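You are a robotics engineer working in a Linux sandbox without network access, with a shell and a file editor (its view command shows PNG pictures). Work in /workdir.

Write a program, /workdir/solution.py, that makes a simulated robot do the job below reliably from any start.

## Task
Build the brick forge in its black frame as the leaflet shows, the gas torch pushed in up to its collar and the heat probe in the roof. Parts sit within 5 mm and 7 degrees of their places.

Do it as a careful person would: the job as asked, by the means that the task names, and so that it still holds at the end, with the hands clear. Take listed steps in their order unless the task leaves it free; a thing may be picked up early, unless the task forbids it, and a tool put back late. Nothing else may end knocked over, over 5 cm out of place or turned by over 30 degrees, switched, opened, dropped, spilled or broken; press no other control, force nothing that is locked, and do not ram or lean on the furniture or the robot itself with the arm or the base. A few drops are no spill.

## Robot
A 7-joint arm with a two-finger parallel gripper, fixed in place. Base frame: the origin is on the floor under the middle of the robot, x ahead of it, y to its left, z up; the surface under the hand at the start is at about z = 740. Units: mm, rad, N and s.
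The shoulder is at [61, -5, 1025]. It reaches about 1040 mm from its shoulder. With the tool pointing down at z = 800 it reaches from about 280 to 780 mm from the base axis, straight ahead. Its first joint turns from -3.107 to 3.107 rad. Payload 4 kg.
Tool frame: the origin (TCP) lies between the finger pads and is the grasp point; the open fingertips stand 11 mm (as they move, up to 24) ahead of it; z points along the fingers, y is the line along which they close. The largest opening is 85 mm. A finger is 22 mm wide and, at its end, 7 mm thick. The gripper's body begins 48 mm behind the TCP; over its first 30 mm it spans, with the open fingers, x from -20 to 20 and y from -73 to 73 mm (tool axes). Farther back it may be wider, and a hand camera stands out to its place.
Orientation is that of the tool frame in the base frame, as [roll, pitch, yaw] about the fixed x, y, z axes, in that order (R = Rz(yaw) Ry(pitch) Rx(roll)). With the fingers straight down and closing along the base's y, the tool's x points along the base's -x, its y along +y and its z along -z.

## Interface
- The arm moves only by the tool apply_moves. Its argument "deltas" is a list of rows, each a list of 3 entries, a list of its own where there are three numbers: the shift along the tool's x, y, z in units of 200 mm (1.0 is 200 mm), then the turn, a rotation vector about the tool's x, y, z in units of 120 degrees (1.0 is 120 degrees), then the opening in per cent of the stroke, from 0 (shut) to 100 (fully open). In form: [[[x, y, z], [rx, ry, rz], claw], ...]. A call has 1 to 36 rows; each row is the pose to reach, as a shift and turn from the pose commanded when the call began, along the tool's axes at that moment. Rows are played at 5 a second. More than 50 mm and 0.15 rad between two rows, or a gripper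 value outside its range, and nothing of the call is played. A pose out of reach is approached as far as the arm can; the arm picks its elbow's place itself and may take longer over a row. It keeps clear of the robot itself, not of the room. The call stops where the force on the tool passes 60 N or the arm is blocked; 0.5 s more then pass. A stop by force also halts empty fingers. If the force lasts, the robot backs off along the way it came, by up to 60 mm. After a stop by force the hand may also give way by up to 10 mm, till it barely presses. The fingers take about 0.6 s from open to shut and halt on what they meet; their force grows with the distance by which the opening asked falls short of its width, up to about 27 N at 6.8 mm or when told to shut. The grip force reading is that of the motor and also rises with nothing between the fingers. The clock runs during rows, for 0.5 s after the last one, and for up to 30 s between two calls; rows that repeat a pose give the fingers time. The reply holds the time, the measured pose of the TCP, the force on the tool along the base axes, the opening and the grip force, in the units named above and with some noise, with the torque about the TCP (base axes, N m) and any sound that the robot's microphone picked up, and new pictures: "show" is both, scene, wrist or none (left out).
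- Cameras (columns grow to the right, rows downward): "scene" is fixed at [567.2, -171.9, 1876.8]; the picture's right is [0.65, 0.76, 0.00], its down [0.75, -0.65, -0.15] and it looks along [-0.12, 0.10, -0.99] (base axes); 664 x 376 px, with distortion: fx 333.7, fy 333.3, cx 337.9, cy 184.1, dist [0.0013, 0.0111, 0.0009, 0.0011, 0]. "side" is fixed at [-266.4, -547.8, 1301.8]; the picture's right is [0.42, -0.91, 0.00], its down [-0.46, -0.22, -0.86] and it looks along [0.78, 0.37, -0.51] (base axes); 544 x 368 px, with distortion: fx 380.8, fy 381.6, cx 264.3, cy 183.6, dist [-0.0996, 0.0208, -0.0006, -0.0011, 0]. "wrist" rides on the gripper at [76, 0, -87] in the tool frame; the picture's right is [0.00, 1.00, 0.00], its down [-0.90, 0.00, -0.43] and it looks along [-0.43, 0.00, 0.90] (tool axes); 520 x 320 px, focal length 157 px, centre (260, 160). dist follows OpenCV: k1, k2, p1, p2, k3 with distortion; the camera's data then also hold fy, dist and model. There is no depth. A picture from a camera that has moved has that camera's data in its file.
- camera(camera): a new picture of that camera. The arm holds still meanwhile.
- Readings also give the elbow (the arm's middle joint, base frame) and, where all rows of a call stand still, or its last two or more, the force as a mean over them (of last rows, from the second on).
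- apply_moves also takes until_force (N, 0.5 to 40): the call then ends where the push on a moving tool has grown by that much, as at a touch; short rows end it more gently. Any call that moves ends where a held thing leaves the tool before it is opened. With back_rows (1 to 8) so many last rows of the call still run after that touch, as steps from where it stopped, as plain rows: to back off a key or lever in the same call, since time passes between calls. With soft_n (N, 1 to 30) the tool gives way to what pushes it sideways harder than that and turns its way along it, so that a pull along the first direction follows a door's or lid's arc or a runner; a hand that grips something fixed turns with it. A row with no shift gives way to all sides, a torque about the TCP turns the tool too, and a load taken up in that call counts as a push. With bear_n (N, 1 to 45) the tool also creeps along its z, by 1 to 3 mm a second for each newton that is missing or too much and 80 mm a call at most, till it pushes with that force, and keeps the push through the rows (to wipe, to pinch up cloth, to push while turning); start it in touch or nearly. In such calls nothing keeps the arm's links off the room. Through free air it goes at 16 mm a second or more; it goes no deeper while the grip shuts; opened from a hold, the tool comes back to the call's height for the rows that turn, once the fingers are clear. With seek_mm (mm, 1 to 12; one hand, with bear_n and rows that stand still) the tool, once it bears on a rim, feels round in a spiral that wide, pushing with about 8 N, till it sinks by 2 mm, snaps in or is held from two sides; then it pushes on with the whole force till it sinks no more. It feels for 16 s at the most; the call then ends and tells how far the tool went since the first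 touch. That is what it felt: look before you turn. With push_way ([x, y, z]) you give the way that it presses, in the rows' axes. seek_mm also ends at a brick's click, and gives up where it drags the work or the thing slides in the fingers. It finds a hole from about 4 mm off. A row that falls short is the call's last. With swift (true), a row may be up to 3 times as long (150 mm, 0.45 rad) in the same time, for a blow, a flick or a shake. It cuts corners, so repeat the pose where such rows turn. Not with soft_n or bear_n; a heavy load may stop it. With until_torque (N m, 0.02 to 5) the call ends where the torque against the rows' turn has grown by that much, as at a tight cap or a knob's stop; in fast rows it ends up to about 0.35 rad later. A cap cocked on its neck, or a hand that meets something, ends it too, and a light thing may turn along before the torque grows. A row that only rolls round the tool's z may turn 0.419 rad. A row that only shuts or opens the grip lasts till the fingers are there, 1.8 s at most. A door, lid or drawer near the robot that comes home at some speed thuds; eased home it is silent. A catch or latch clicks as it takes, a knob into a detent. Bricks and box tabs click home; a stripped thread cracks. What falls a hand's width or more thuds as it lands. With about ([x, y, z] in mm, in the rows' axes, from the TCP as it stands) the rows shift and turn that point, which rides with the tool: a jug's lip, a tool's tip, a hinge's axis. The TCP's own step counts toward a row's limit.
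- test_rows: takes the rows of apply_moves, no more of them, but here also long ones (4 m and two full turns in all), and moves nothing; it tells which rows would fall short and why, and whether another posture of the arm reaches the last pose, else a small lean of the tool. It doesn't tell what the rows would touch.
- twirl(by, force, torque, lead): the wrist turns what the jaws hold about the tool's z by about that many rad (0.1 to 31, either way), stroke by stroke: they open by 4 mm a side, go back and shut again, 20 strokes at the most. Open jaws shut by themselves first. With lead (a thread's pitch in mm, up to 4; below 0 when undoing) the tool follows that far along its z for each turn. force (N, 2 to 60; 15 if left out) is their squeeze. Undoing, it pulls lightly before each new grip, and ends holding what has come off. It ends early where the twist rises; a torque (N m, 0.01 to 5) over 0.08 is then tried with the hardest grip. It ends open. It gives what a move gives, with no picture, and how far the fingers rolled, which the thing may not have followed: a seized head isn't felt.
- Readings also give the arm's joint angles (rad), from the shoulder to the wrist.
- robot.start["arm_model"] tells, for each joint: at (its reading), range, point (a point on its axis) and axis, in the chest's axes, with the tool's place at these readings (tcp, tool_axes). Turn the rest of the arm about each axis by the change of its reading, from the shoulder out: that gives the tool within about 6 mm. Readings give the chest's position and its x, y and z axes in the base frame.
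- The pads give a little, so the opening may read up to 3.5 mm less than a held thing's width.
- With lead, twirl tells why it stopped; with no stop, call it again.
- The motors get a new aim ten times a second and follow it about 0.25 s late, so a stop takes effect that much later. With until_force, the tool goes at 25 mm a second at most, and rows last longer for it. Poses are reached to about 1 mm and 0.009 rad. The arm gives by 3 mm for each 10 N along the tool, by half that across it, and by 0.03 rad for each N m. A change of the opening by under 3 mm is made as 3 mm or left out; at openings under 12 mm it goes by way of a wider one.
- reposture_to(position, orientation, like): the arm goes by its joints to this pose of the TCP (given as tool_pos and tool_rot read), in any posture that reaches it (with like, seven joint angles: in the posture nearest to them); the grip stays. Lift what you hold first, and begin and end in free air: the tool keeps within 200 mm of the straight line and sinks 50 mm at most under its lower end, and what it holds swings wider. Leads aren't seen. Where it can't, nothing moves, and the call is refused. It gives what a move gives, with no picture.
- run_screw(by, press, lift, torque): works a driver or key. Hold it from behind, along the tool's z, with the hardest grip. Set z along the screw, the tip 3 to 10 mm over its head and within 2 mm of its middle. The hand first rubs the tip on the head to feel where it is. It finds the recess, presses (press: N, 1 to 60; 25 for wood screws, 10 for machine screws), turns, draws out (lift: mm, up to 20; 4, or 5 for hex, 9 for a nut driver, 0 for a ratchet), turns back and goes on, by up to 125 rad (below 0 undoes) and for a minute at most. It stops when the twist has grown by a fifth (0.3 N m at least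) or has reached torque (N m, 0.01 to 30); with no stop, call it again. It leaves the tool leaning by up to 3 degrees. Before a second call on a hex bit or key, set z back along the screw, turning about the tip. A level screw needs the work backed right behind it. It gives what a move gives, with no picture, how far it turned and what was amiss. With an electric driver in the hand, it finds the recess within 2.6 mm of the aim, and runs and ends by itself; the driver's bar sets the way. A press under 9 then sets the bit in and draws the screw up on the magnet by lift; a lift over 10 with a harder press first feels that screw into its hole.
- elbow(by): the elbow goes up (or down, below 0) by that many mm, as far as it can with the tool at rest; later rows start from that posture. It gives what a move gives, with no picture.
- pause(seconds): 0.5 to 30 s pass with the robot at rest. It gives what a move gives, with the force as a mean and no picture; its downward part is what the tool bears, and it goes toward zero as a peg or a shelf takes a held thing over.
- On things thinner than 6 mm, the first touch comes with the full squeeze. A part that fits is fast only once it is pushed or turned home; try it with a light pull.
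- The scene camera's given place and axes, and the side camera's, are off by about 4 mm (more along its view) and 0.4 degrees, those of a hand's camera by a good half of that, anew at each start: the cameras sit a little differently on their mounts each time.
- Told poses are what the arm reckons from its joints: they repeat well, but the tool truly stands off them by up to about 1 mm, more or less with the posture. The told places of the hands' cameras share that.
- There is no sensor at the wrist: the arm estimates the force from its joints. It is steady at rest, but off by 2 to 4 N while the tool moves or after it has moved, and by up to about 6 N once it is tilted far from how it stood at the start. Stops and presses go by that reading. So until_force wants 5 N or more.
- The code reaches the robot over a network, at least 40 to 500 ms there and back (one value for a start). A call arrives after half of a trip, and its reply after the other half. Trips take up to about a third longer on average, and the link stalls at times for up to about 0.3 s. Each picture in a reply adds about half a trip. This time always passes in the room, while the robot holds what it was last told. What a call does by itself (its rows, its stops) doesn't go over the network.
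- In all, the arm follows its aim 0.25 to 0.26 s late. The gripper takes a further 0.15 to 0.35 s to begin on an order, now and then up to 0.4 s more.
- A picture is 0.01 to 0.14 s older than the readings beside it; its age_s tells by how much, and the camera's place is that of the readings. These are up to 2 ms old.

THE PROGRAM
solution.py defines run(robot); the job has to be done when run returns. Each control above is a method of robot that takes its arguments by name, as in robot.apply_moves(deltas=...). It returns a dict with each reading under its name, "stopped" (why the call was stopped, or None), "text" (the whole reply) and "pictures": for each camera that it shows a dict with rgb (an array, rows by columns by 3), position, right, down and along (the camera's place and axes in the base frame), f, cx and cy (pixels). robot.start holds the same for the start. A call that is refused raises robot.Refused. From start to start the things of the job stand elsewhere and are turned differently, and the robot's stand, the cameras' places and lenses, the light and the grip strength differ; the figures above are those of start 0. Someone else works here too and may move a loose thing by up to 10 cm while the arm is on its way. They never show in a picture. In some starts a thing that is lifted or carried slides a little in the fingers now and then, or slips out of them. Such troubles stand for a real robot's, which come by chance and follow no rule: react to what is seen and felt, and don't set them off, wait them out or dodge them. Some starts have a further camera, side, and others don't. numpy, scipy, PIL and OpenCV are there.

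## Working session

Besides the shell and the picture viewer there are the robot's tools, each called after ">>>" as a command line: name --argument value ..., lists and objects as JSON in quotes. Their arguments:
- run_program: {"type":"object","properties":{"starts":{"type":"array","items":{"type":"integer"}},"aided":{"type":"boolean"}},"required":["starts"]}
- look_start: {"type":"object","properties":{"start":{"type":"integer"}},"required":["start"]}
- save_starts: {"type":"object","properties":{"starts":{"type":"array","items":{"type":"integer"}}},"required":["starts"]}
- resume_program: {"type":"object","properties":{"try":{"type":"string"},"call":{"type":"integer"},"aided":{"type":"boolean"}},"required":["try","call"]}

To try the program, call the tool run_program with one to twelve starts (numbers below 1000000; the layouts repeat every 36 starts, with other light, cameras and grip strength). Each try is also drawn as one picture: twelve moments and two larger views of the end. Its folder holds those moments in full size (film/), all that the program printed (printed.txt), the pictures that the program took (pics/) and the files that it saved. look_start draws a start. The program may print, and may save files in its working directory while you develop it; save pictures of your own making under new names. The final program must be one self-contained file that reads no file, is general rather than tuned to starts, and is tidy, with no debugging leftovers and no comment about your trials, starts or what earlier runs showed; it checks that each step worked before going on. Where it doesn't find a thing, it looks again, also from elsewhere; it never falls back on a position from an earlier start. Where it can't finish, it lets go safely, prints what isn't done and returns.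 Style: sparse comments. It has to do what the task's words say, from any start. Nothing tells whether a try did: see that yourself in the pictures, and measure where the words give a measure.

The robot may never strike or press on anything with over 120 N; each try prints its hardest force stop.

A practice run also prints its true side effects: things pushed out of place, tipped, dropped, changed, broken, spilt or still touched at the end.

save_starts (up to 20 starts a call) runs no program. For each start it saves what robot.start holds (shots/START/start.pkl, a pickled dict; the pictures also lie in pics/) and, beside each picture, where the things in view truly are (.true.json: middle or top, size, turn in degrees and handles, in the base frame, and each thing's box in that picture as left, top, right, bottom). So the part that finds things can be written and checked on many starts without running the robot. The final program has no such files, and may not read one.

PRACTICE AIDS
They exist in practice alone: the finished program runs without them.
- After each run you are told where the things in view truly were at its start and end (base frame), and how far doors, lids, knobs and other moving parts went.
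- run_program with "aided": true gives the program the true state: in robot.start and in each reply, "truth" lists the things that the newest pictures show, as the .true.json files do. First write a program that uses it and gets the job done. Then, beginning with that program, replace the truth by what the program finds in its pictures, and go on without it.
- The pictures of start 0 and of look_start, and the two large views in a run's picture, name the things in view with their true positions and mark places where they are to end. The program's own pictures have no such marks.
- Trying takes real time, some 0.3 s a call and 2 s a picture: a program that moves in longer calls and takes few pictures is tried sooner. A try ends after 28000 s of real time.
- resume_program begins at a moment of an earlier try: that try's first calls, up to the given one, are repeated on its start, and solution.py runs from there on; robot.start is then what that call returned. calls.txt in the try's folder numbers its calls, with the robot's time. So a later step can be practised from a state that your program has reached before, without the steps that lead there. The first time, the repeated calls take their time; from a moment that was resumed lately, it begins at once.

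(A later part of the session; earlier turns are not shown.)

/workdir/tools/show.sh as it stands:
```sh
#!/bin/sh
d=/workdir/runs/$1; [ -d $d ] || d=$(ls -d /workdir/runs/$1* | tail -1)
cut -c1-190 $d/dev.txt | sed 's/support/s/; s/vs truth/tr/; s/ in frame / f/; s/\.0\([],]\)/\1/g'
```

```bash
cd /workdir; cat tools/cp2.py; cat tools/lg.py; cat tools/dev.py; cat tools/brief.sh; cat tools/verdict.py; cat build.sh; ls runs | tail -40
```

```text
from cp1 import *
for r in sys.argv[1:]:
    L=load(r)
    for g in groups(L):
        w,views=before(L,g); j=Job.__new__(Job); j.world=w
        old={t:t.T for t in w.placed.values()}; n=len(w.placed)
        j.check_placed(views); out=[]
        for t,T in old.items():
            if t.T is not T:
                tr=[x for i in g for x in L[i]['truth'] if t.name in x['name']]
                tr=min(tr,key=lambda x:np.linalg.norm(t.at-x['centre']))['centre'] if tr else np.zeros(3)
                out.append(f'{t.name} {(T[:3,3]-tr).round(1)}->{(t.at-tr).round(1)}')
        print(r,g[0],n,len(w.placed),*out,flush=True)
from sv import *
ALL={s.name:s for s in (FRAME,HOLDER,CRADLE,LEAFLET,HEARTH,WALL,BACK,ROOF,CROWN,DOOR,TORCH,PROBE)}
def rundir(r): return (glob.glob(f'/workdir/runs/{r}') or sorted(glob.glob(f'/workdir/runs/{r}*')))[-1] if not str(r).startswith('/') else r
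def load(r): return pickle.load(open(rundir(r)+'/log.pkl','rb'))
def state(L,i,tag=-1):
    p=L[i]; notes=p['notes']
    k=i
    while not notes and k>0: k-=1; notes=L[k]['notes']
    n=notes[tag] if isinstance(tag,int) else [x for x in notes if x['tag']==tag][-1]
    cam=Camera(); cam.mount[:]=n['mount']; cam.table=n['table']
    v=View(p,cam,p['tool'],p['opening'])
    things=[Thing(ALL.get(a) or Shape('clutter',Boxes([0,0,h[2]],h)),T.copy()) for a,T,h in n['things']]
    return v,things,n
def sheet(r,idx,z=1.5,cols=2,out='/tmp/s.png',over=True,box=None):
    L=load(r); ims=[]
    for i in idx:
        tag=-1
        if isinstance(i,tuple): i,tag=i
        v,things,n=state(L,i,tag)
        im=overlay(v,[t for t in things if t.name!='clutter'] if over else [],z); im=np.uint8(255*(im/255)**0.8)
        if box: im=im[int(box[1]*z):int(box[3]*z),int(box[0]*z):int(box[2]*z)].copy()
        cv2.putText(im,f'{i} {n["tag"]}',(4,16),0,0.55,(0,255,0),1); ims.append(im)
    while len(ims)%cols: ims.append(0*ims[0])
    save(out,np.vstack([np.hstack(ims[k:k+cols]) for k in range(0,len(ims),cols)]))
if __name__=='__main__':
    sheet(sys.argv[1],eval(sys.argv[2]),*map(eval,sys.argv[3:]))
def world_of(L,i,tag=-1):
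    v,things,n=state(L,i,tag)
    st=pickle.load(open(sorted(glob.glob('/workdir/shots/*/start.pkl'))[0],'rb'))
    w=World(Kinematics(st),*n['board']); w.frame=things[0]
    for t in things[1:]:
        s=next((s for s in STEPS if s.shape is t.shape and s not in w.placed and s.seated(w,t,1.5)),None)
        if s and things.index(t)!=n['held']: w.placed[s]=t
        else: (w.loose if t.shape in PARTS else w.fixed).append(t)
    return w,v,(things[n['held']] if n['held'] else None),n


# ---- dev logging
import pickle, time, traceback
ELBOW=False; _OFFS=[]; _LOG=[]; _LINES=[]; _t0=time.time(); _job=[None]; _truth=[None]; _w=[0]
def _say(*a):
    _LINES.append(' '.join(str(x) for x in a))
    open('dev.txt','w').write('\n'.join(_LINES)+'\n')
def _r(v,n=1): return str(np.round(np.asarray(v,float),n).tolist()).replace(' ','')
def _wrap(cls,name,after=None,before=None):
    f=getattr(cls,name)
    def g(self,*a,**k):
        c=before(self,*a,**k) if before else None
        r=f(self,*a,**k)
        if after: after(self,r,c,*a,**k)
        return r
    setattr(cls,name,g)
def _look(self):
    self.state=self.robot.pause(seconds=0.5)
    r=self.robot.camera(camera='wrist'); p=r['pictures']['wrist']; _truth[0]=r.get('truth')
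    v=View(p,self.camera,self.T,self.opening); v.index=len(_LOG)
    _LOG.append(dict(p,tool=self.T,opening=self.opening,truth=r.get('truth'),notes=[]))
    return v
Arm.look=_look
def _note(view,tag):
    j=_job[0]; w=j.world
    _LOG[view.index]['notes'].append(dict(tag=tag,mount=j.arm.camera.mount.copy(),table=j.arm.camera.table.copy(),things=[(t.name,t.T.copy(),t.shape.boxes.h[0]) for t in w.things],held=j.held and w.things.index(j.held),G=j.G,width=j.width,board=(w.table,w.half)))
def _vs(thing):
    tr=_truth[0]
    if isinstance(tr,dict): tr=tr.get('things')
    if not tr: return ''
    c=[t for t in tr if thing.name in t['name']]
    if not c: return ''
    t=min(c,key=lambda t:np.linalg.norm(thing.at-t['centre']))
    return 'vs truth '+_r(thing.at-t['centre'])+f" tilt {t.get('tilt')}"
def _play(self,r,c,poses,jaws=None,**o):
    s=self.state; D=inv(poses[-1])@self.T
    q=self.kin.joints(self.T); dq=0 if q is None else np.abs(q-s['joint angles']).max()
    lat=0 if q is None else (s['elbow']-self.kin.shoulder)@heading(q[0]+np.pi/2)
    _OFFS.append(f"t{s['time_s']:.0f} play {len(poses)} {'held' if _job[0].held else ''} {list(o.values()) or ''} off {_r(self.T[:3,3]-poses[-1][:3,3])} {_r(1000*rotvec(D[:3,:3]),0)} at {_r(self.T[:3,3],0)} q6 {s['joint angles'][5]:.2f} {'' if r else 'SHORT'}")
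    if ELBOW and len(poses)>3: _say(f"   t{s['time_s']:.0f} rows {len(poses)} lat {lat:.0f} dq {dq:.2f} off {_r(self.T[:3,3]-poses[-1][:3,3])}")
    if s['stopped'] or not r or (jaws==0 and _job[0].held is None and abs(s['opening']-_w[0])>1.5) or abs(np.array(s['ft_force'])).max()>6: _say(f"   t{s['time_s']:.0f} play {len(poses)} jaws {self.jaws:.0f}/{s['opening']:.1f} {list(o.values()) or ''} off {_r(self.T[:3,3]-poses[-1][:3,3])} {_r(1000*rotvec(D[:3,:3]),0)} F {_r(s['ft_force'],0)}",(s['stopped'] or '')[:60],[l for l in s['text'].split('\n') if 'sound' in l.lower() or 'heard' in l.lower()] or '')
_wrap(Arm,'play',_play)
def _held(self,r,c,view,*a):
    D=inv(c)@self.G; _note(view,'held'); t=self.held
    _say(f'  #{view.index} held {t.name} shift {_r(D[:3,3])} turn {_r(1000*rotvec(D[:3,:3]),0)} support {support(t,[view],self.world.things):.2f}',_vs(t),'in frame',_r(apply(inv(self.world.frame.T),t.at)))
_wrap(Job,'see_held',_held,lambda self,view,*a:(_note(view,'pre-held'),self.G.copy())[1])
_wrap(Job,'see_forge',lambda self,r,c,view:(_note(view,'forge'),_say(f'  #{view.index} forge {_r((inv(c)@self.world.frame.T)[:3,3],2)} {1000*rotvec((inv(c)@self.world.frame.T)[:3,:3])[2]:.1f}')),lambda self,view:self.world.frame.T.copy())
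_wrap(Job,'confirm',lambda self,r,c,t,view:(_note(view,'confirm'),_say(f'  #{view.index} confirm {t.name} {_r(t.at)} moved {_r(t.at-c[:3,3])} support {support(t,[view],self.world.things):.2f} colour {agreement(t,[view],self.world.things):.2f}',_vs(t))),lambda self,t,view:(_note(view,'pre-confirm'),t.T.copy())[1])
def _stays(thing,views,scene,f=stays):
    r=f(thing,views,scene)
    if not r: _say('  NOT STAYING',thing.name,_r(thing.at,0),f'{support(thing,views,scene):.2f} {agreement(thing,views,scene):.2f}')
    return r
stays=_stays
_wrap(Finder,'anywhere',lambda self,r,c,shape:_say('  ANYWHERE',shape.name,*[(_r(t.at,0),_r(t.T[2,:3],2),round(support(t,self.views,self.known),2),_vs(t)) for t in r]))
_wrap(Job,'check_placed',lambda self,r,c,views:([_note(v,'placed') for v in views],_say('PLACED',*[f'{support(t,views,self.world.things):.2f}' for t in self.world.placed.values()])))
def _stock(self,r,c,views):
    for v in views: _note(v,'stock')
    _say('STOCK',r,len(self.world.loose),[t.name[:5] for t in self.world.fixed],'holes',*[_r([t.hole[0]/max(t.hole[1],.01),t.hole[1]],2) for t in self.world.loose if t.shape is WALL],'crown',*[_r([hole_signs(t,a,6,views,self.world.things) for a in (0,2)],2) for t in self.world.loose if t.shape is CROWN])
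_wrap(Job,'take_stock',_stock)
_wrap(Job,'take',None,lambda self,t,g,s:_w.__setitem__(0,g.width))
_wrap(Job,'measure_frame',lambda self,r,c,views:([_note(v,'frame') for v in r],_say('FRAME',_r(self.world.frame.at),_r(np.degrees(azimuth(self.world.frame.T[:3,0])),2),'moved',_r(self.world.frame.at-c),'mount',_r(self.arm.camera.mount*[1,1,1,1000,1000,1000]))),lambda self,views:self.world.frame.at.copy())
_wrap(Job,'carry_out',None,lambda self,m:_say('PUSH',m.thing.name,_r(m.down[-1][:3,3]),_r(m.end[:3,3]),_r(m.end[:3,2],2)) if isinstance(m,Push) else _say(f"MOVE {m[0].name} -> {m[2].name if m[2] else 'aside'} cost {m[1].cost:.1f} width {m[1].width} open {m[1].opening} G {_r(m[1].G[:3,3],0)} z {_r(m[1].T[:3,2],2)} real {time.time()-_t0:.0f}"))
def _err(self,r,c,world,thing):
    if np.abs(r).max()>40: return
    if _job[0].held is None: _note(type('V',(),dict(index=len(_LOG)-1)),'accept')
    _say(f'  #{len(_LOG)-1} ERROR {self.name} mean {_r(r.mean(0))} max {_r(np.abs(r).max(0))}',_vs(thing))
_wrap(Step,'error',_err)
_init=Trouble.__init__
def _tr(self,*a): _say('TROUBLE',*a); Exception.__init__(self,*a)
Trouble.__init__=_tr
def _setup(self,r,c,robot):
    _job[0]=self; f=robot.elbow
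    def elbow(by):
        a=self.arm.T; r=f(by=by); self.arm.state=r; q=self.kin.joints(self.arm.T)
        _OFFS.append(f"t{r['time_s']:.0f} ELBOW {by:.0f} off {_r(self.arm.T[:3,3]-self.arm.aim[:3,3])}")
        if ELBOW: _say(f"   t{r['time_s']:.0f} ELBOW by {by:.0f} lat {(r['elbow']-self.kin.shoulder)@heading(q[0]+np.pi/2):.0f} moved {_r(self.arm.T[:3,3]-a[:3,3])}",r['stopped'] or '',r['text'][:100].replace('\n',' '))
        return r
    robot.elbow=elbow
_wrap(Job,'__init__',_setup)
def _traced(name):
    f=getattr(Job,name)
    def g(self):
        try: return f(self)
        except Trouble: raise
        except Exception: _say(traceback.format_exc()); raise
    setattr(Job,name,g)
_traced('build'); _traced('withdraw')
_run=run
def run(robot):
    try: _run(robot)
    except Exception: _say(traceback.format_exc()); raise
    finally:
        _say(f'END real {time.time()-_t0:.0f}')
        open('offs.txt','w').write('\n'.join(_OFFS)+'\n')
        pickle.dump(_LOG,open('log.pkl','wb'))
        w=_job[0].world
        if w is not None: pickle.dump(w.frame.T,open('frame.pkl','wb'))
#!/bin/sh
./show.sh $1 | grep -v " forge \| ERROR \| held .*shift\| confirm \|^STOCK True" | sed 's/stopped in row \([0-9]*\): the force on the tool changed.*/TOUCH\1/; s/stopped in row \([0-9]*\): the held thing left the tool; the commande/LEFT\1/; s/ cost / c/; s/ width / w/; s/ open / o/; s/ real / @/; s/ brick//g' | cut -c1-140
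import sys,re,glob,os
for d in sorted(glob.glob(f'/workdir/runs/{sys.argv[1]}_*')): print(d, os.listdir(d)); break
#!/bin/sh
cd /workdir
if [ "$1" = final ]; then cat src/[a-y]_*.py > solution.py; else cat src/[a-y]_*.py tools/dev.py > solution.py; fi
python3 -c "import solution"
031_start44
031_start45
031_start47
031_start49
031_start53
031_start56
031_start59
031_start61
032_start39
033_start39
034_start39
034_start59
034_start62
034_start63
034_start64
034_start65
034_start66
034_start68
034_start69
034_start71
035_start107
035_start71
035_start82
035_start84
035_start86
035_start87
035_start88
035_start93
035_start94
035_start96
036_start110
036_start113
036_start116
036_start119
036_start122
036_start125
036_start128
036_start131
036_start134
036_start94
```

```bash
cd /workdir; ./build.sh; cd tools; cat sv.py | head -20; time python3 - 036_start131 036_start134 036_start128 035_start107 < cp2.py 2>&1 | cut -c1-220 | tail -50
```

```text
from lib import *
import sys
def survey(s):
    f=sorted(glob.glob(f'/workdir/runs/*_start{s}/survey.pkl'))[-1]
    return pickle.load(open(f,'rb'))
SH={'hearth slab':HEARTH,'plain wall brick':WALL,'drilled wall brick':WALL,'back brick':BACK,'roof brick':ROOF,'door brick':DOOR,'drilled roof brick':CROWN}
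def true_things(tr):
    out=[]
    for t in tr:
        if t['name'] in SH:
            c=t['centre']; th=Thing(SH[t['name']],pose(c,rot(EZ*np.radians(t['yaw']+90)))); th.tname=t['name']; out.append(th)
    return out
def views(s):
    cam=Camera(); V=[View(p,cam,p['tool'],min(85,p['opening'])) for p in survey(s)]
    a,r=np.meshgrid(np.linspace(-2,2,140),np.linspace(350,800,40))
    cam.learn_table(V,np.stack([r*np.cos(a),r*np.sin(a),740+0*r],-1))
    return V
HAVE=sorted({int(f.split('start')[1].split('/')[0]) for f in glob.glob('/workdir/runs/*/survey.pkl')})
def overlay(v,things,z=1.5,col=(255,0,0)):
    im=cv2.resize(np.uint8(v.rgb),None,fx=z,fy=z,interpolation=cv2.INTER_CUBIC)
036_start131 76 10 10
the front roof brick is out of its place
036_start131 106 4 3
036_start131 159 3 3
036_start131 204 3 3
036_start131 235 3 3
036_start131 266 3 3
036_start131 297 3 3
036_start131 328 3 3
036_start134 9 0 0
036_start134 93 11 11 heat probe [ 1.3 -2.2  0.6]->[-0.6 -0.8  0.4]
036_start128 14 0 0
036_start128 100 11 11 heat probe [ 1.6 -1.1  0.3]->[-0.1  0.2  0.4]
035_start107 94 11 11
real	0m24.800s
user	0m24.130s
sys	0m0.432s
```

```bash
cd /workdir/tools; ./brief.sh 036_start131 | sed -n 1,60p; time python3 - 034_start39 034_start59 034_start62 034_start63 034_start64 034_start65 035_start71 035_start82 035_start84 035_start86 036_start110 036_start113 036_start116 036_start119 036_start122 036_start125 < cp2.py 2>&1 | cut -c1-160 | tail -60
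```

```text
  ANYWHERE heat probe ('[471,-11,750]', '[-0.13,-0,0.99]', np.float64(0.89), 'tr [1.3,1.2,0.4] tilt 82')
  ANYWHERE gas torch ('[547,-214,775]', '[0.02,0,1]', np.float64(0.88), 'tr [2.2,1.1,-1.3] tilt 0')
FRAME [575.8,110.5,740] 0.06 moved [-0.2,-1,-0] mount [0.8,1.4,-1.2,-1.5,-2.7,0.4]
MOVE hearth slab -> hearth slab c2.5 w55.0 o63 G [0,0,17] z [-0,0.08,-1] @98
MOVE wall -> plain wall c0.4 w32.0 o58 G [0,0,33] z [0,0,-1] @171
MOVE wall -> drilled wall c0.5 w32.0 o58 G [-2,0,33] z [0.07,0.23,-0.97] @235
MOVE back -> back c0.4 w32.0 o58 G [0,0,25] z [0,0,-1] @302
MOVE roof -> back roof c0.6 w48.0 o74 G [0,0,17] z [-0,0,-1] @359
MOVE roof -> front roof c0.4 w48.0 o74 G [0,0,9] z [-0,-0,-1] @411
MOVE drilled roof -> drilled roof c0.9 w52.0 o78 G [0,0,33] z [-0,-0,-1] @468
MOVE gas torch -> aside c0.4 w21 o47 G [10,0,11] z [-0,0.02,-1] @523
   t429 play 1 jaws 0/20.8 [6] off [0.7,-0.1,1.8] [1,3,1] F [0,0,-3] TOUCH1
MOVE gas torch -> gas torch c0.1 w21 o47 G [29,0,11] z [-0.01,0.09,-1] @582
MOVE heat probe -> heat probe c1.1 w28 o46 G [-47,-0,16] z [0.39,-0.35,-0.85] @642
MOVE door -> left door c1.0 w40.0 o66 G [7,0,43] z [0.06,-0.1,-0.99] @708
MOVE door -> right door c3.7 w40.0 o52 G [-8,0,43] z [-0.21,0.22,-0.95] @764
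   t584 play 1 jaws 0/42.9  off [1,0,1.7] [7,2,-2] F [4,0,3]  
   t586 play 8 jaws 0/0.0  off [11.2,8.4,-42.8] [-1,-1,2] F [1,-1,-0] LEFT5 
TROUBLE the door has slipped out of the fingers
PLACED 0.71 0.76 0.85
  NOT STAYING back [637,110,806] 0.47 0.59
  ANYWHERE back
STOCK False 7 ['leafl', 'probe', 'torch', 'clutt', 'clutt', 'clutt'] holes [0.35,1.34] crown [[0,0],[0,0]]
  ANYWHERE back
STOCK False 7 ['leafl', 'probe', 'torch', 'clutt', 'clutt', 'clutt'] holes [0.35,1.34] crown [[0,0],[0,0]]
MOVE heat probe -> aside c1.0 w28 o54 G [-50,-0,11] z [0.48,-0.37,-0.8] @911
MOVE drilled roof -> aside c0.9 w52.0 o78 G [0,0,33] z [0,-0,-1] @975
MOVE roof -> aside c0.4 w48.0 o74 G [0,0,9] z [0,-0,-1] @1029
MOVE gas torch -> aside c0.1 w21 o47 G [23,0,11] z [-0,-0.01,-1] @1068
   t826 play 5 jaws 0/20.8  off [-0.2,-0.3,1.1] [4,4,-1] F [1,-1,-7]  
   t842 play 1 jaws 0/20.8 [6] off [0,0.1,19.9] [0,-5,8] F [-1,0,-6] TOUCH1
MOVE roof -> aside c0.4 w48.0 o74 G [0,0,9] z [0,-0,-1] @1128
TROUBLE the roof is not where it was
PLACED 0.32 0.74 0.91
  NOT STAYING roof [524,110,852] 0.21 0.72
  NOT STAYING gas torch [627,-303,759] 0.40 0.87
  NOT STAYING wall [576,65,802] 0.28 0.74
  ANYWHERE gas torch
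  ANYWHERE roof
  ANYWHERE back
STOCK False 5 ['leafl', 'probe', 'torch', 'clutt', 'clutt', 'clutt', 'clutt'] holes [0.28,1.08] crown [[0.01,0.52],[2.59,2.58]]
  ANYWHERE gas torch
  ANYWHERE roof
  ANYWHERE back
STOCK False 5 ['leafl', 'probe', 'torch', 'clutt', 'clutt', 'clutt'] holes [0.28,4.05] crown [[0.02,0.59],[3.9,4.09]]
MOVE wall -> drilled wall c0.4 w32.0 o58 G [0,0,33] z [-0,-0,-1] @1246
TROUBLE something new lies near the wall
  ANYWHERE gas torch
  ANYWHERE roof ('[553,99,813]', '[-0.12,-0.67,0.73]', np.float64(0.71), 'tr [1,1.7,-1.8] tilt 45')
  ANYWHERE back ('[637,110,806]', '[0,0,1]', np.float64(0.9), 'tr [0.6,0.1,0] tilt 0')
STOCK False 7 ['leafl', 'probe', 'torch', 'clutt', 'clutt', 'clutt'] holes [0.29,5.43] crown [[0.02,0.94],[4.52,4.28]]
  ANYWHERE gas torch
STOCK False 7 ['leafl', 'probe', 'torch', 'clutt', 'clutt', 'clutt'] holes [0.3,8.71] crown [[0.03,1.01],[5.9,5.79]]
MOVE roof -> aside c0.6 w48.0 o60 G [0,-7,15] z [0.1,0.1,-0.99] @1356
MOVE back -> aside c0.4 w32.0 o58 G [0,0,25] z [-0,-0,-1] @1404
   t1123 play 1 jaws 0/32.0 [6] off [-0,0.7,1.3] [-0,0,-2] F [0,-0,-0] TOUCH1
MOVE wall -> drilled wall c0.4 w32.0 o58 G [0,0,33] z [-0,0,-1] @1442
   t1143 play 8 jaws 0/32.0  off [0.2,-0.4,-0] [-2,-2,-1] F [0,-0,-6]  
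   t1148 play 9 jaws 0/32.0  off [-0.9,-1.3,0.1] [6,1,-4] F [0,-0,-6]  
   t1151 play 8 jaws 0/32.0  off [-0.1,0.5,0.6] [-1,1,-0] F [1,-1,-8]  
034_start39 133 11 11
034_start59 77 11 11 heat probe [-1.5  2.7  0.6]->[-0.8 -1.   0.5]
034_start62 74 11 11
034_start63 61 7 7
034_start63 93 11 11
034_start64 10 0 0
034_start64 86 11 11
034_start65 27 3 3
034_start65 42 3 3
034_start65 52 3 3
034_start65 130 9 9
034_start65 140 9 9 heat probe [-1.2  1.5  0.1]->[-1.7 -1.1 -0. ]
034_start65 163 11 11
035_start71 11 0 0
035_start71 94 11 11
035_start82 78 11 11
035_start84 31 3 3
035_start84 95 11 11
035_start86 98 11 11
036_start110 103 11 11
036_start113 97 11 11 heat probe [-0.6 -1.5  0.1]->[-0.4 -0.2 -0. ]
036_start116 41 5 5
036_start116 109 10 10 heat probe [-0.6  1.4 -0.1]->[ 0.4 -0.1 -0.2]
036_start116 128 11 11
036_start119 87 11 11
036_start122 78 11 11
036_start125 85 11 11 heat probe [ 1.  -2.3  0.2]->[-0.2 -1.  -0. ]
real	1m4.294s
user	1m2.423s
sys	0m0.821s
```

>>> run_program --starts '[131,137,140,143,146,149,152,155,158,161]' --aided true

```text
start 131: the program ran to its end; ended at 983 s after 542 calls; force stops 0; side effects: none; picture: runs/037_start131/film.png
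truly, at the start (base frame, mm): hearth slab middle [564.0, 287.0, 751.0], turned 93.0 degrees; plain wall brick middle [591.0, 367.0, 778.0], turned 89.0 degrees; drilled wall brick middle [607.0, 516.0, 778.0], turned 164.0 degrees; back brick middle [460.0, 433.0, 770.0], turned -43.0 degrees; roof brick middle [407.0, 228.0, 756.0], turned 85.0 degrees; door brick middle [697.0, 50.0, 781.0], turned 7.0 degrees; roof brick middle [443.0, -305.0, 756.0], turned -103.0 degrees; door brick middle [467.0, -87.0, 781.0], turned 28.0 degrees; drilled roof brick middle [664.0, -222.0, 766.0], turned -86.0 degrees; gas torch middle [545.0, -215.0, 776.0], turned -90.0 degrees; heat probe middle [470.0, -12.0, 750.0], turned -114.0 degrees
truly, at the end (base frame, mm): hearth slab middle [576.0, 111.0, 765.0], turned 90.0 degrees; plain wall brick middle [575.0, 156.0, 798.0], turned -90.0 degrees; drilled wall brick middle [576.0, 66.0, 798.0], turned -90.0 degrees; back brick middle [636.0, 111.0, 806.0], turned -90.0 degrees; roof brick middle [628.0, 111.0, 852.0], turned 90.0 degrees; door brick middle [478.0, 70.0, 795.0], turned -90.0 degrees; roof brick middle [523.0, 110.0, 852.0], turned 90.0 degrees; door brick middle [479.0, 151.0, 795.0], turned 90.0 degrees; drilled roof brick middle [576.0, 111.0, 862.0], turned 90.0 degrees; gas torch middle [575.0, -10.0, 798.0], turned -90.0 degrees; heat probe middle [576.0, 111.0, 868.0], turned 169.0 degrees; leaflet middle [896.0, 110.0, 873.0], turned -91.0 degrees
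hearth slab: the fingers met something on their way to the hearth slab
hearth slab: the fingers did not close on the hearth slab
back brick: the back brick has slipped out of the fingers
back brick: the back brick has slipped out of the fingers
the forge is built

start 137: the program ran to its end; ended at 700 s after 356 calls; force stops 0; side effects: none; picture: runs/037_start137/film.png
truly, at the start (base frame, mm): hearth slab middle [623.0, 524.0, 751.0], turned -128.0 degrees; plain wall brick middle [533.0, 293.0, 778.0], turned -98.0 degrees; drilled wall brick middle [570.0, 390.0, 778.0], turned 74.0 degrees; back brick middle [278.0, 69.0, 770.0], turned 107.0 degrees; roof brick middle [404.0, 559.0, 756.0], turned 66.0 degrees; door brick middle [278.0, 154.0, 781.0], turned -145.0 degrees; roof brick middle [360.0, -49.0, 756.0], turned 112.0 degrees; door brick middle [399.0, 309.0, 781.0], turned 111.0 degrees; drilled roof brick middle [578.0, -120.0, 766.0], turned 175.0 degrees; gas torch middle [445.0, -165.0, 776.0], turned -90.0 degrees; heat probe middle [632.0, 194.0, 750.0], turned 76.0 degrees; leaflet middle [809.0, 140.0, 873.0], turned -90.0 degrees
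truly, at the end (base frame, mm): hearth slab middle [476.0, 161.0, 765.0], turned -90.0 degrees; plain wall brick middle [475.0, 206.0, 798.0], turned -90.0 degrees; drilled wall brick middle [476.0, 115.0, 798.0], turned 90.0 degrees; back brick middle [536.0, 160.0, 806.0], turned 90.0 degrees; roof brick middle [422.0, 161.0, 852.0], turned 90.0 degrees; door brick middle [379.0, 120.0, 795.0], turned -90.0 degrees; roof brick middle [528.0, 160.0, 852.0], turned -90.0 degrees; door brick middle [379.0, 202.0, 795.0], turned -90.0 degrees; drilled roof brick middle [476.0, 161.0, 862.0], turned 90.0 degrees; gas torch middle [476.0, 39.0, 798.0], turned -90.0 degrees; heat probe middle [475.0, 161.0, 868.0], turned 58.0 degrees; leaflet middle [809.0, 140.0, 873.0], turned -90.0 degrees
the forge is built

start 140: the program ran to its end; ended at 608 s after 320 calls; force stops 0; side effects: none; picture: runs/037_start140/film.png
truly, at the start (base frame, mm): hearth slab middle [610.0, 307.0, 751.0], turned 65.0 degrees; plain wall brick middle [435.0, 255.0, 778.0], turned 100.0 degrees; drilled wall brick middle [599.0, 492.0, 778.0], turned 127.0 degrees; back brick middle [337.0, 177.0, 770.0], turned -26.0 degrees; roof brick middle [410.0, 516.0, 756.0], turned 56.0 degrees; door brick middle [664.0, 144.0, 781.0], turned -122.0 degrees; roof brick middle [700.0, -72.0, 756.0], turned -12.0 degrees; door brick middle [661.0, 52.0, 781.0], turned 163.0 degrees; drilled roof brick middle [614.0, -203.0, 766.0], turned -57.0 degrees; gas torch middle [332.0, -156.0, 759.0], turned -115.0 degrees; heat probe middle [422.0, -205.0, 750.0], turned 156.0 degrees
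truly, at the end (base frame, mm): hearth slab middle [525.0, 161.0, 765.0], turned -90.0 degrees; plain wall brick middle [526.0, 206.0, 798.0], turned -90.0 degrees; drilled wall brick middle [526.0, 117.0, 798.0], turned 90.0 degrees; back brick middle [586.0, 161.0, 806.0], turned 90.0 degrees; roof brick middle [473.0, 161.0, 852.0], turned 90.0 degrees; door brick middle [428.0, 201.0, 795.0], turned 89.0 degrees; roof brick middle [578.0, 160.0, 852.0], turned 91.0 degrees; door brick middle [429.0, 121.0, 795.0], turned 90.0 degrees; drilled roof brick middle [526.0, 161.0, 862.0], turned 90.0 degrees; gas torch middle [525.0, 39.0, 798.0], turned -90.0 degrees; heat probe middle [526.0, 160.0, 868.0], turned -1.0 degrees; leaflet middle [848.0, 198.0, 873.0], turned -87.0 degrees
the forge is built

start 143: the program ran to its end; ended at 675 s after 347 calls; force stops 0; side effects: none; picture: runs/037_start143/film.png
truly, at the start (base frame, mm): hearth slab middle [454.0, 384.0, 751.0], turned 7.0 degrees; plain wall brick middle [593.0, 470.0, 778.0], turned -110.0 degrees; drilled wall brick middle [598.0, 618.0, 778.0], turned -2.0 degrees; back brick middle [654.0, 340.0, 770.0], turned 163.0 degrees; roof brick middle [556.0, 347.0, 756.0], turned 99.0 degrees; door brick middle [814.0, -60.0, 781.0], turned 103.0 degrees; roof brick middle [472.0, -194.0, 756.0], turned -156.0 degrees; door brick middle [817.0, 0.0, 781.0], turned 97.0 degrees; drilled roof brick middle [489.0, 34.0, 766.0], turned 73.0 degrees; gas torch middle [663.0, -168.0, 759.0], turned 30.0 degrees; heat probe middle [734.0, -37.0, 750.0], turned -83.0 degrees
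truly, at the end (base frame, mm): hearth slab middle [626.0, 211.0, 765.0], turned 90.0 degrees; plain wall brick middle [625.0, 256.0, 798.0], turned -90.0 degrees; drilled wall brick middle [625.0, 165.0, 798.0], turned -90.0 degrees; back brick middle [686.0, 211.0, 806.0], turned 90.0 degrees; roof brick middle [678.0, 211.0, 852.0], turned -90.0 degrees; door brick middle [529.0, 170.0, 795.0], turned 90.0 degrees; roof brick middle [572.0, 211.0, 852.0], turned -90.0 degrees; door brick middle [529.0, 251.0, 795.0], turned 90.0 degrees; drilled roof brick middle [625.0, 210.0, 862.0], turned 90.0 degrees; gas torch middle [624.0, 89.0, 798.0], turned -90.0 degrees; heat probe middle [625.0, 209.0, 868.0], turned 14.0 degrees; leaflet middle [885.0, 286.0, 873.0], turned -76.0 degrees
left door: something new lies near the door brick
the forge is built

start 146: the program ran to its end; ended at 877 s after 468 calls; force stops 0; side effects: none; picture: runs/037_start146/film.png
truly, at the start (base frame, mm): hearth slab middle [377.0, 134.0, 751.0], turned -3.0 degrees; plain wall brick middle [445.0, 354.0, 778.0], turned -178.0 degrees; drilled wall brick middle [559.0, 372.0, 778.0], turned 72.0 degrees; back brick middle [485.0, 229.0, 770.0], turned -119.0 degrees; roof brick middle [614.0, 512.0, 756.0], turned 87.0 degrees; door brick middle [643.0, 219.0, 781.0], turned -115.0 degrees; roof brick middle [439.0, -263.0, 756.0], turned -45.0 degrees; door brick middle [660.0, -172.0, 781.0], turned -142.0 degrees; drilled roof brick middle [687.0, -304.0, 766.0], turned 175.0 degrees; gas torch middle [545.0, -215.0, 776.0], turned -90.0 degrees; heat probe middle [721.0, 12.0, 750.0], turned -170.0 degrees
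truly, at the end (base frame, mm): hearth slab middle [576.0, 110.0, 765.0], turned 90.0 degrees; plain wall brick middle [575.0, 156.0, 798.0], turned -90.0 degrees; drilled wall brick middle [576.0, 65.0, 798.0], turned 90.0 degrees; back brick middle [636.0, 111.0, 806.0], turned -90.0 degrees; roof brick middle [523.0, 110.0, 852.0], turned 90.0 degrees; door brick middle [479.0, 151.0, 795.0], turned -90.0 degrees; roof brick middle [628.0, 110.0, 852.0], turned -90.0 degrees; door brick middle [479.0, 70.0, 795.0], turned -90.0 degrees; drilled roof brick middle [576.0, 111.0, 862.0], turned 90.0 degrees; gas torch middle [576.0, -12.0, 798.0], turned -90.0 degrees; heat probe middle [576.0, 111.0, 868.0], turned 15.0 degrees; leaflet middle [887.0, 59.0, 873.0], turned -89.0 degrees
back roof brick: the fingers did not close on the roof brick
left door: the left door does not go into its place
the forge is built

start 149: the program ran to its end; ended at 885 s after 461 calls; force stops 0; side effects: none; picture: runs/037_start149/film.png
truly, at the start (base frame, mm): hearth slab middle [304.0, 58.0, 751.0], turned 19.0 degrees; plain wall brick middle [515.0, 507.0, 778.0], turned 97.0 degrees; drilled wall brick middle [479.0, 322.0, 778.0], turned -75.0 degrees; back brick middle [603.0, 235.0, 770.0], turned -17.0 degrees; roof brick middle [341.0, 481.0, 756.0], turned 69.0 degrees; door brick middle [595.0, 169.0, 781.0], turned 25.0 degrees; roof brick middle [325.0, -304.0, 756.0], turned 18.0 degrees; door brick middle [290.0, -180.0, 781.0], turned 68.0 degrees; drilled roof brick middle [334.0, -72.0, 766.0], turned -4.0 degrees; gas torch middle [445.0, -215.0, 776.0], turned -90.0 degrees; heat probe middle [580.0, -193.0, 750.0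], turned 48.0 degrees; work gloves middle [785.0, -352.0, 753.0], turned -81.0 degrees
truly, at the end (base frame, mm): hearth slab middle [476.0, 110.0, 765.0], turned 90.0 degrees; plain wall brick middle [476.0, 156.0, 798.0], turned -90.0 degrees; drilled wall brick middle [475.0, 65.0, 798.0], turned 90.0 degrees; back brick middle [535.0, 111.0, 806.0], turned 90.0 degrees; roof brick middle [527.0, 111.0, 852.0], turned -89.0 degrees; door brick middle [379.0, 151.0, 795.0], turned 90.0 degrees; roof brick middle [422.0, 111.0, 852.0], turned 90.0 degrees; door brick middle [379.0, 70.0, 795.0], turned -90.0 degrees; drilled roof brick middle [475.0, 110.0, 862.0], turned -90.0 degrees; gas torch middle [476.0, -11.0, 798.0], turned -90.0 degrees; heat probe middle [475.0, 109.0, 868.0], turned -8.0 degrees; leaflet middle [777.0, 148.0, 873.0], turned -93.0 degrees
gas torch: the gas torch is not where it was
left door: the door brick is not where it was
the forge is built

start 152: the program ran to its end; ended at 570 s after 319 calls; force stops 0; side effects: none; picture: runs/037_start152/film.png
truly, at the start (base frame, mm): hearth slab middle [622.0, 257.0, 751.0], turned 25.0 degrees; plain wall brick middle [609.0, 532.0, 778.0], turned -108.0 degrees; drilled wall brick middle [471.0, 442.0, 778.0], turned 94.0 degrees; back brick middle [404.0, 533.0, 770.0], turned -101.0 degrees; roof brick middle [324.0, 610.0, 756.0], turned -109.0 degrees; door brick middle [617.0, 76.0, 781.0], turned 141.0 degrees; roof brick middle [345.0, 155.0, 756.0], turned 141.0 degrees; door brick middle [302.0, 395.0, 781.0], turned 173.0 degrees; drilled roof brick middle [579.0, -112.0, 766.0], turned 151.0 degrees; gas torch middle [467.0, 4.0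, 759.0], turned -172.0 degrees; heat probe middle [434.0, -120.0, 750.0], turned 122.0 degrees
truly, at the end (base frame, mm): hearth slab middle [476.0, 311.0, 765.0], turned -90.0 degrees; plain wall brick middle [475.0, 356.0, 798.0], turned 90.0 degrees; drilled wall brick middle [476.0, 265.0, 798.0], turned -90.0 degrees; back brick middle [536.0, 311.0, 806.0], turned -90.0 degrees; roof brick middle [422.0, 310.0, 852.0], turned -90.0 degrees; door brick middle [378.0, 270.0, 795.0], turned -90.0 degrees; roof brick middle [528.0, 310.0, 852.0], turned 90.0 degrees; door brick middle [378.0, 352.0, 795.0], turned -90.0 degrees; drilled roof brick middle [476.0, 310.0, 862.0], turned 90.0 degrees; gas torch middle [474.0, 189.0, 798.0], turned -90.0 degrees; heat probe middle [476.0, 311.0, 868.0], turned -170.0 degrees; leaflet middle [797.0, 265.0, 873.0], turned -91.0 degrees
the forge is built

start 155: the program ran to its end; ended at 1506 s after 991 calls; force stops 0; side effects: none; picture: runs/037_start155/film.png
truly, at the start (base frame, mm): hearth slab middle [404.0, 208.0, 751.0], turned 19.0 degrees; plain wall brick middle [673.0, 288.0, 778.0], turned -34.0 degrees; drilled wall brick middle [670.0, 427.0, 778.0], turned 80.0 degrees; back brick middle [391.0, 74.0, 770.0], turned 163.0 degrees; roof brick middle [486.0, 377.0, 756.0], turned -93.0 degrees; door brick middle [655.0, -131.0, 781.0], turned 58.0 degrees; roof brick middle [391.0, -285.0, 756.0], turned -108.0 degrees; door brick middle [736.0, -156.0, 781.0], turned 150.0 degrees; drilled roof brick middle [725.0, 74.0, 766.0], turned -86.0 degrees; gas torch middle [491.0, -229.0, 759.0], turned -79.0 degrees; heat probe middle [740.0, -42.0, 750.0], turned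 -57.0 degrees
truly, at the end (base frame, mm): hearth slab middle [575.0, 111.0, 765.0], turned 90.0 degrees; plain wall brick middle [576.0, 156.0, 798.0], turned 90.0 degrees; drilled wall brick middle [576.0, 66.0, 798.0], turned 90.0 degrees; back brick middle [636.0, 113.0, 806.0], turned -90.0 degrees; roof brick middle [628.0, 111.0, 852.0], turned 90.0 degrees; door brick middle [655.0, -131.0, 781.0], turned 58.0 degrees; roof brick middle [523.0, 109.0, 852.0], turned 90.0 degrees; door brick middle [736.0, -156.0, 781.0], turned 150.0 degrees; drilled roof brick middle [575.0, 141.0, 862.0], turned -90.0 degrees; gas torch middle [573.0, -78.0, 784.0], turned -93.0 degrees; heat probe middle [461.0, 306.0, 750.0], turned -100.0 degrees
heat probe: something new lies near the heat probe
heat probe: the heat probe does not go into its place
heat probe: the heat probe does not go into its place
heat probe: the heat probe does not go into its place
heat probe: the heat probe does not go into its place
heat probe: the heat probe does not go into its place
heat probe: the heat probe does not go into its place
heat probe: the heat probe does not go into its place
stopped: the heat probe could not be placed
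not done: heat probe, left door, right door

start 158: the program ran to its end; ended at 671 s after 345 calls; force stops 0; side effects: none; picture: runs/037_start158/film.png
truly, at the start (base frame, mm): hearth slab middle [682.0, 251.0, 751.0], turned -170.0 degrees; plain wall brick middle [606.0, 565.0, 778.0], turned -35.0 degrees; drilled wall brick middle [435.0, 567.0, 778.0], turned 84.0 degrees; back brick middle [464.0, 400.0, 770.0], turned -96.0 degrees; roof brick middle [610.0, 415.0, 756.0], turned 176.0 degrees; door brick middle [410.0, 30.0, 781.0], turned 50.0 degrees; roof brick middle [375.0, -48.0, 756.0], turned -175.0 degrees; door brick middle [411.0, -132.0, 781.0], turned 89.0 degrees; drilled roof brick middle [661.0, -73.0, 766.0], turned -3.0 degrees; gas torch middle [533.0, 218.0, 778.0], turned 97.0 degrees; heat probe middle [670.0, 82.0, 750.0], turned 21.0 degrees
truly, at the end (base frame, mm): hearth slab middle [526.0, 260.0, 765.0], turned -90.0 degrees; plain wall brick middle [526.0, 305.0, 798.0], turned -90.0 degrees; drilled wall brick middle [526.0, 215.0, 798.0], turned 90.0 degrees; back brick middle [586.0, 260.0, 806.0], turned 90.0 degrees; roof brick middle [578.0, 261.0, 852.0], turned -90.0 degrees; door brick middle [429.0, 300.0, 795.0], turned -90.0 degrees; roof brick middle [473.0, 260.0, 852.0], turned -90.0 degrees; door brick middle [429.0, 220.0, 795.0], turned -90.0 degrees; drilled roof brick middle [526.0, 260.0, 862.0], turned 90.0 degrees; gas torch middle [526.0, 138.0, 798.0], turned -90.0 degrees; heat probe middle [526.0, 260.0, 868.0], turned 9.0 degrees; leaflet middle [858.0, 274.0, 873.0], turned -91.0 degrees
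the forge is built

start 161: the program ran to its end; ended at 643 s after 363 calls; force stops 0; side effects: none; picture: runs/037_start161/film.png
truly, at the start (base frame, mm): hearth slab middle [378.0, 271.0, 751.0], turned 178.0 degrees; plain wall brick middle [667.0, 332.0, 778.0], turned -65.0 degrees; drilled wall brick middle [636.0, 487.0, 778.0], turned -34.0 degrees; back brick middle [707.0, 126.0, 770.0], turned -155.0 degrees; roof brick middle [527.0, 334.0, 756.0], turned -66.0 degrees; door brick middle [449.0, -158.0, 781.0], turned -20.0 degrees; roof brick middle [446.0, -262.0, 756.0], turned 110.0 degrees; door brick middle [481.0, -82.0, 781.0], turned -130.0 degrees; drilled roof brick middle [679.0, -171.0, 766.0], turned 137.0 degrees; gas torch middle [545.0, -215.0, 776.0], turned -90.0 degrees; heat probe middle [726.0, 24.0, 750.0], turned 97.0 degrees
truly, at the end (base frame, mm): hearth slab middle [576.0, 111.0, 765.0], turned -90.0 degrees; plain wall brick middle [576.0, 155.0, 798.0], turned -90.0 degrees; drilled wall brick middle [576.0, 65.0, 798.0], turned -90.0 degrees; back brick middle [635.0, 111.0, 806.0], turned -90.0 degrees; roof brick middle [628.0, 110.0, 852.0], turned 90.0 degrees; door brick middle [479.0, 71.0, 795.0], turned 90.0 degrees; roof brick middle [523.0, 111.0, 852.0], turned 90.0 degrees; door brick middle [479.0, 151.0, 795.0], turned -90.0 degrees; drilled roof brick middle [575.0, 110.0, 862.0], turned -90.0 degrees; gas torch middle [575.0, -11.0, 798.0], turned -90.0 degrees; heat probe middle [575.0, 110.0, 868.0], turned 77.0 degrees; leaflet middle [902.0, 65.0, 873.0], turned -90.0 degrees
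the forge is built
```

```bash
cd /workdir/tools; ./show.sh 037_start155 | cut -c1-170 | awk '/MOVE drilled roof/{f=1} f' | head -90
```

```text
MOVE drilled roof brick -> drilled roof brick cost 0.9 width 52.0 open 60 G [0,0,33] z [-0,0,-1] real 477
  #44 confirm drilled roof brick [724.9,73.2,766] moved [-0.7,-0,-0] s 0.96 colour 0.85 tr [-0.1,-0.8,0] tilt 0
  #45 held drilled roof brick shift [-0.1,-0.1,0.7] turn [0,-7,-1] s 0.94 tr [0.1,-0.6,0.7] tilt 0 f[149.4,-36.5,26.7]
  #46 held drilled roof brick shift [0.1,-0.3,-0] turn [-0,-1,-0] s 0.94 tr [0.3,-0.4,1.2] tilt 0 f[149.6,-36.4,127.2]
  #47 held drilled roof brick shift [0.1,0.1,-0.5] turn [-1,-1,1] s 0.89 tr [0.4,-0.4,0.2] tilt 0 f[-0.3,-0.1,163.2]
  #47 forge [-0.04,-0.01,0.01] -0.3
  #48 held drilled roof brick shift [-0,0.1,0.5] turn [-1,-2,-0] s 0.86 tr [-0.1,-0.2,0.7] tilt 0 f[0.3,0.1,122.6]
  #48 ERROR drilled roof brick mean [0.3,0.1,1.1] max [0.5,0.2,1.3] tr [-0.1,-0.2,0.7] tilt 0
  #49 ERROR drilled roof brick mean [-0,-0.1,0.5] max [0.2,0.2,0.5] tr [0.6,-0.4,0] tilt 0
  #49 ERROR drilled roof brick mean [-0,-0.1,0.5] max [0.2,0.2,0.5] tr [0.6,-0.4,0] tilt 0
MOVE gas torch -> gas torch cost 0.2 width 21 open 39 G [27,0,11] z [-0.04,0.21,-0.98] real 547
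  #50 confirm gas torch [491.8,-229.1,758.7] moved [-0.4,-0.2,0] s 0.87 colour 0.89 tr [0.8,-0.1,-0.3] tilt 2
  #51 held gas torch shift [-1.4,0.1,-7.6] turn [-1,-5,-2] s 0.79 tr [0.2,0.2,-8] tilt 2 f[-83.9,-338.3,11]
  #52 held gas torch shift [-3.4,0.1,-14.7] turn [-0,-3,-0] s 0.75 tr [-0.1,0.2,-22.6] tilt 2 f[-84.2,-339.4,96.4]
  #53 held gas torch shift [-0.8,0,-2.9] turn [0,-4,1] s 0.75 tr [0.1,0.5,-25.7] tilt 0 f[1.3,-159.2,79.3]
  #53 forge [-0.16,0.19,0.01] 0.1
   t377 play 4 jaws 0/20.9 [9] off [0.1,-26.5,0.4] [-0,8,3] F [0,-2,-2] stopped in row 3: the force on the tool changed by as much a 
  #54 held gas torch shift [-0.2,0,-1.1] turn [-0,3,0] s 0.70 tr [0.3,0.3,-27] tilt 0 f[0.7,-146.6,57.9]
  #54 ERROR gas torch mean [-0.1,-25.4,-0.1] max [0.3,25.4,0.4] tr [0.3,0.3,-27] tilt 0
  #55 held gas torch shift [-4.8,0.1,-18.5] turn [-1,5,-1] s 0.76 tr [-0.1,0.2,-45.8] tilt 0 f[1.3,-158.7,61.1]
  #55 forge [-0.19,0.19,0.02] 0.4
   t393 play 4 jaws 0/20.9 [9] off [-0.2,-25.8,0.2] [-1,1,-3] F [2,-1,-3] stopped in row 3: the force on the tool changed by as much a 
  #56 held gas torch shift [-0.7,-0.2,-2] turn [2,2,0] s 0.78 tr [-0.1,0.3,-47.7] tilt 0 f[0.4,-145.8,55.3]
  #56 ERROR gas torch mean [-0.3,-24.6,-2.7] max [0.7,24.6,2.8] tr [-0.1,0.3,-47.7] tilt 0
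  #57 held gas torch shift [-1.4,-0.2,-6] turn [2,1,2] s 0.79 tr [-0,0.7,-53.9] tilt 0 f[0.4,-159.4,72]
  #57 forge [0.01,0.01,-0.01] 0.3
  #58 held gas torch shift [-0.6,0.1,-2.1] turn [-2,3,-3] s 0.83 tr [0.3,0.8,-56.3] tilt 0 f[0.8,-119.3,57.6]
  #58 ERROR gas torch mean [0.1,1.9,-0.4] max [0.6,1.9,0.6] tr [0.3,0.8,-56.3] tilt 0
  #59 ERROR gas torch mean [-0.8,-0.3,-0.1] max [1.9,0.3,0.4] tr [2.5,66.5,13.9] tilt 22
  #59 ERROR gas torch mean [-0.8,-0.3,-0.1] max [1.9,0.3,0.4] tr [2.5,66.5,13.9] tilt 22
MOVE heat probe -> aside cost 0.1 width 28 open 36 G [-37,-0,15] z [-0.13,0.15,-0.98] real 697
TROUBLE something new lies near the heat probe
PLACED 0.63 0.55 0.67 0.60 0.85 0.78 0.62 0.52
STOCK True 3 ['leafl', 'probe', 'torch', 'clutt', 'clutt', 'clutt', 'clutt'] holes crown
MOVE heat probe -> aside cost 0.1 width 28 open 36 G [-37,-0,15] z [-0.13,0.15,-0.98] real 770
  #69 confirm heat probe [740.3,-42,750.4] moved [0.1,-0,-0] s 0.94 colour 0.88 tr [0.3,-0,0.4] tilt 82
  #70 held heat probe shift [0.1,0.3,0.2] turn [-0,2,-1] s 0.87 tr [0.7,-0.2,0.6] tilt 82 f[165.1,-152.7,10.5]
  #71 held heat probe shift [0.1,-0,-0] turn [-0,-3,-0] s 0.79 tr [0.2,-0.1,0.2] tilt 82 f[165.6,-152.5,111.1]
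  #72 held heat probe shift [2,-0.5,-2.1] turn [0,11,3] s 0.89 tr [0.1,-2,-1.2] tilt 82 f[-150.1,-435.7,108.7]
MOVE heat probe -> heat probe cost 1.0 width 28 open 54 G [-47,-0,16] z [0.03,-0.49,-0.87] real 848
  #73 confirm heat probe [424.9,-322.2,750.4] moved [-1.1,1.8,0] s 0.88 colour 0.95 tr [-0.1,-1.2,0.4] tilt 83
  #74 held heat probe shift [0.3,0.3,0.2] turn [-2,-11,2] s 0.91 tr [0.1,-1.1,0.8] tilt 82 f[-151.1,-431.9,10.7]
  #75 held heat probe shift [0.6,0.1,-0.8] turn [-1,-6,1] s 0.93 tr [0.4,-0.9,0.1] tilt 82 f[-150.8,-431.6,110]
  #76 held heat probe shift [0.9,-0.5,0.8] turn [2,13,-1] s 0.87 tr [-0.1,-1,0.6] tilt 1 f[0.7,-0.1,205.6]
  #76 forge [0.39,-0.02,0.03] 0.5
   t557 play 5 jaws 0/27.5 [9] off [-0.3,-0.3,66.2] [-1,0,2] F [2,-2,-1] stopped in row 2: the force on the tool changed by as much a 
  #77 held heat probe shift [0,0.3,-0.1] turn [-2,-9,2] s 0.88 tr [-0.1,-1,-0.1] tilt 1 f[-0.7,-0,192.8]
  #78 held heat probe shift [0.1,-0.1,0] turn [-0,-3,0] s 0.87 tr [-0.3,-0.2,0.4] tilt 1 f[0.1,-0.2,204.3]
  #78 forge [0.07,-0.06,0.05] 0.4
   t564 play 5 jaws 0/27.5 [9] off [0.1,-0.1,66.1] [2,2,-0] F [2,-3,-0] stopped in row 2: the force on the tool changed by as much a 
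  #79 held heat probe shift [-0.2,-0.1,-0.2] turn [-0,-3,1] s 0.90 tr [-0.3,-0.9,0.7] tilt 0 f[-0,-2.9,192.5]
  #80 held heat probe shift [0.3,0.2,0.2] turn [-2,4,2] s 0.87 tr [0.1,-1.2,0.1] tilt 0 f[0.3,-3.2,203.9]
  #80 forge [0.06,-0,0.04] 0.0
   t571 play 5 jaws 0/27.5 [9] off [-0.6,0.2,66.2] [-1,-4,1] F [-1,-3,1] stopped in row 2: the force on the tool changed by as much a 
  #81 held heat probe shift [-0.3,-0.3,-0.3] turn [1,-5,-1] s 0.88 tr [-0.3,-0.7,0.8] tilt 0 f[-0.1,3.3,192.6]
  #82 held heat probe shift [0.3,0,0.2] turn [-1,1,1] s 0.88 tr [0.7,-0.9,-0] tilt 0 f[-0,3.1,203.8]
  #82 forge [0.14,0.01,0.04] 0.3
   t578 play 5 jaws 0/27.5 [9] off [-0.7,0.1,65.8] [-1,-0,0] F [1,-2,-0] stopped in row 2: the force on the tool changed by as much a 
  #83 held heat probe shift [0.3,-0.1,0.1] turn [-0,-4,0] s 0.87 tr [0.4,-0.7,-0.1] tilt 1 f[-3.5,0.3,192.6]
  #84 held heat probe shift [0.2,0.1,0.1] turn [-1,-2,1] s 0.90 tr [0.7,-1.4,1] tilt 1 f[-3.3,0.6,203.8]
  #84 forge [-0.06,-0.01,0.03] 0.2
   t585 play 5 jaws 0/27.5 [9] off [0.2,0.2,66.5] [0,-1,2] F [1,-4,-1] stopped in row 2: the force on the tool changed by as much a 
  #85 held heat probe shift [-0.2,0.1,-0.3] turn [-0,-15,0] s 0.88 tr [0.4,-1.3,-0.1] tilt 1 f[2.6,0.7,192.6]
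  #86 held heat probe shift [0.3,-0.2,0.1] turn [1,-3,-1] s 0.91 tr [-0.3,-1.1,-0.1] tilt 1 f[2.8,0.9,203.7]
  #86 forge [0.07,0.01,0.04] 0.8
   t592 play 5 jaws 0/27.5 [9] off [-0,-0.3,65.8] [4,-3,1] F [1,-2,0] stopped in row 2: the force on the tool changed by as much a 
  #87 held heat probe shift [-0.1,-0.1,-0.1] turn [0,-6,0] s 0.85 tr [0,-1.1,-0.4] tilt 1 f[0.1,-6.1,192.3]
  #88 held heat probe shift [0.4,0.2,0.2] turn [-2,-6,2] s 0.91 tr [0.1,-1.4,-0] tilt 1 f[0.1,-5.4,203.7]
  #88 forge [-0.14,0.02,0.01] 0.6
   t600 play 5 jaws 0/27.5 [9] off [-0.4,-0.2,65.9] [4,2,4] F [-0,-2,1] stopped in row 2: the force on the tool changed by as much a 
  #89 held heat probe shift [-0.3,-0.1,-0.2] turn [0,-2,-0] s 0.87 tr [0.4,-1,-0.4] tilt 1 f[-0.4,6,192.3]
TROUBLE the heat probe does not go into its place
  #90 held heat probe shift [-0.1,-0.3,-0.4] turn [1,-23,-2] s 0.88 tr [1.1,-0.9,-0.8] tilt 83 f[-111.7,195.6,110.9]
PLACED 0.67 0.53 0.52 0.33 0.84 0.82 0.62 0.60
STOCK True 3 ['leafl', 'probe', 'torch', 'clutt', 'clutt', 'clutt'] holes crown
MOVE heat probe -> heat probe cost 1.3 width 28 open 54 G [-50,-0,14] z [0.61,-0.08,-0.79] real 1093
  #99 confirm heat probe [463,305.9,750.4] moved [1,-0.1,0] s 0.93 colour 0.79 tr [1,-1.1,0.4] tilt 83
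  #100 held heat probe shift [-0.2,-0.4,-0.2] turn [1,-12,-1] s 0.89 tr [0.4,-0.8,0.9] tilt 82 f[-111.3,195.7,10.6]
  #101 held heat probe shift [0.9,-0.1,-1.4] turn [-1,-9,1] s 0.92 tr [1.4,-1,-0.6] tilt 82 f[-111.4,195.6,110.1]
  #102 held heat probe shift [0.7,0.4,0.9] turn [-3,9,3] s 0.85 tr [0.2,-0.5,0.7] tilt 1 f[-0.6,-0.5,205.4]
  #102 forge [0.18,-0.09,0.04] -1.3
   t708 play 5 jaws 0/27.5 [9] off [-0.1,-0,65.5] [1,-3,3] F [2,-3,2] stopped in row 2: the force on the tool changed by as much a 
  #103 held heat probe shift [0.1,0,0.2] turn [-1,4,1] s 0.88 tr [1,-0.4,0.9] tilt 0 f[0,-0.3,192.6]
  #104 held heat probe shift [-0.3,-0.1,-0.3] turn [-0,-3,0] s 0.84 tr [0.3,-0.6,0.5] tilt 0 f[0.4,-0.6,204.1]
  #104 forge [-0.1,-0.06,0.02] -1.3
   t715 play 5 jaws 0/27.5 [9] off [0.4,0.2,65.3] [1,-2,0] F [2,-1,0] stopped in row 2: the force on the tool changed by as much a 
  #105 held heat probe shift [0.3,0,0.1] turn [-2,-11,2] s 0.86 tr [0.2,-0.9,0.7] tilt 0 f[0.3,-2.8,192.3]
  #106 held heat probe shift [0.1,0.2,0.1] turn [-1,2,1] s 0.84 tr [0.2,-1.2,0.3] tilt 1 f[-0.7,-3.1,203.9]
  #106 forge [0.02,-0.05,0.02] -0.3
   t722 play 5 jaws 0/27.5 [9] off [-0.3,-0.9,65.5] [-2,3,-5] F [2,-4,1] stopped in row 2: the force on the tool changed by as much a 
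```

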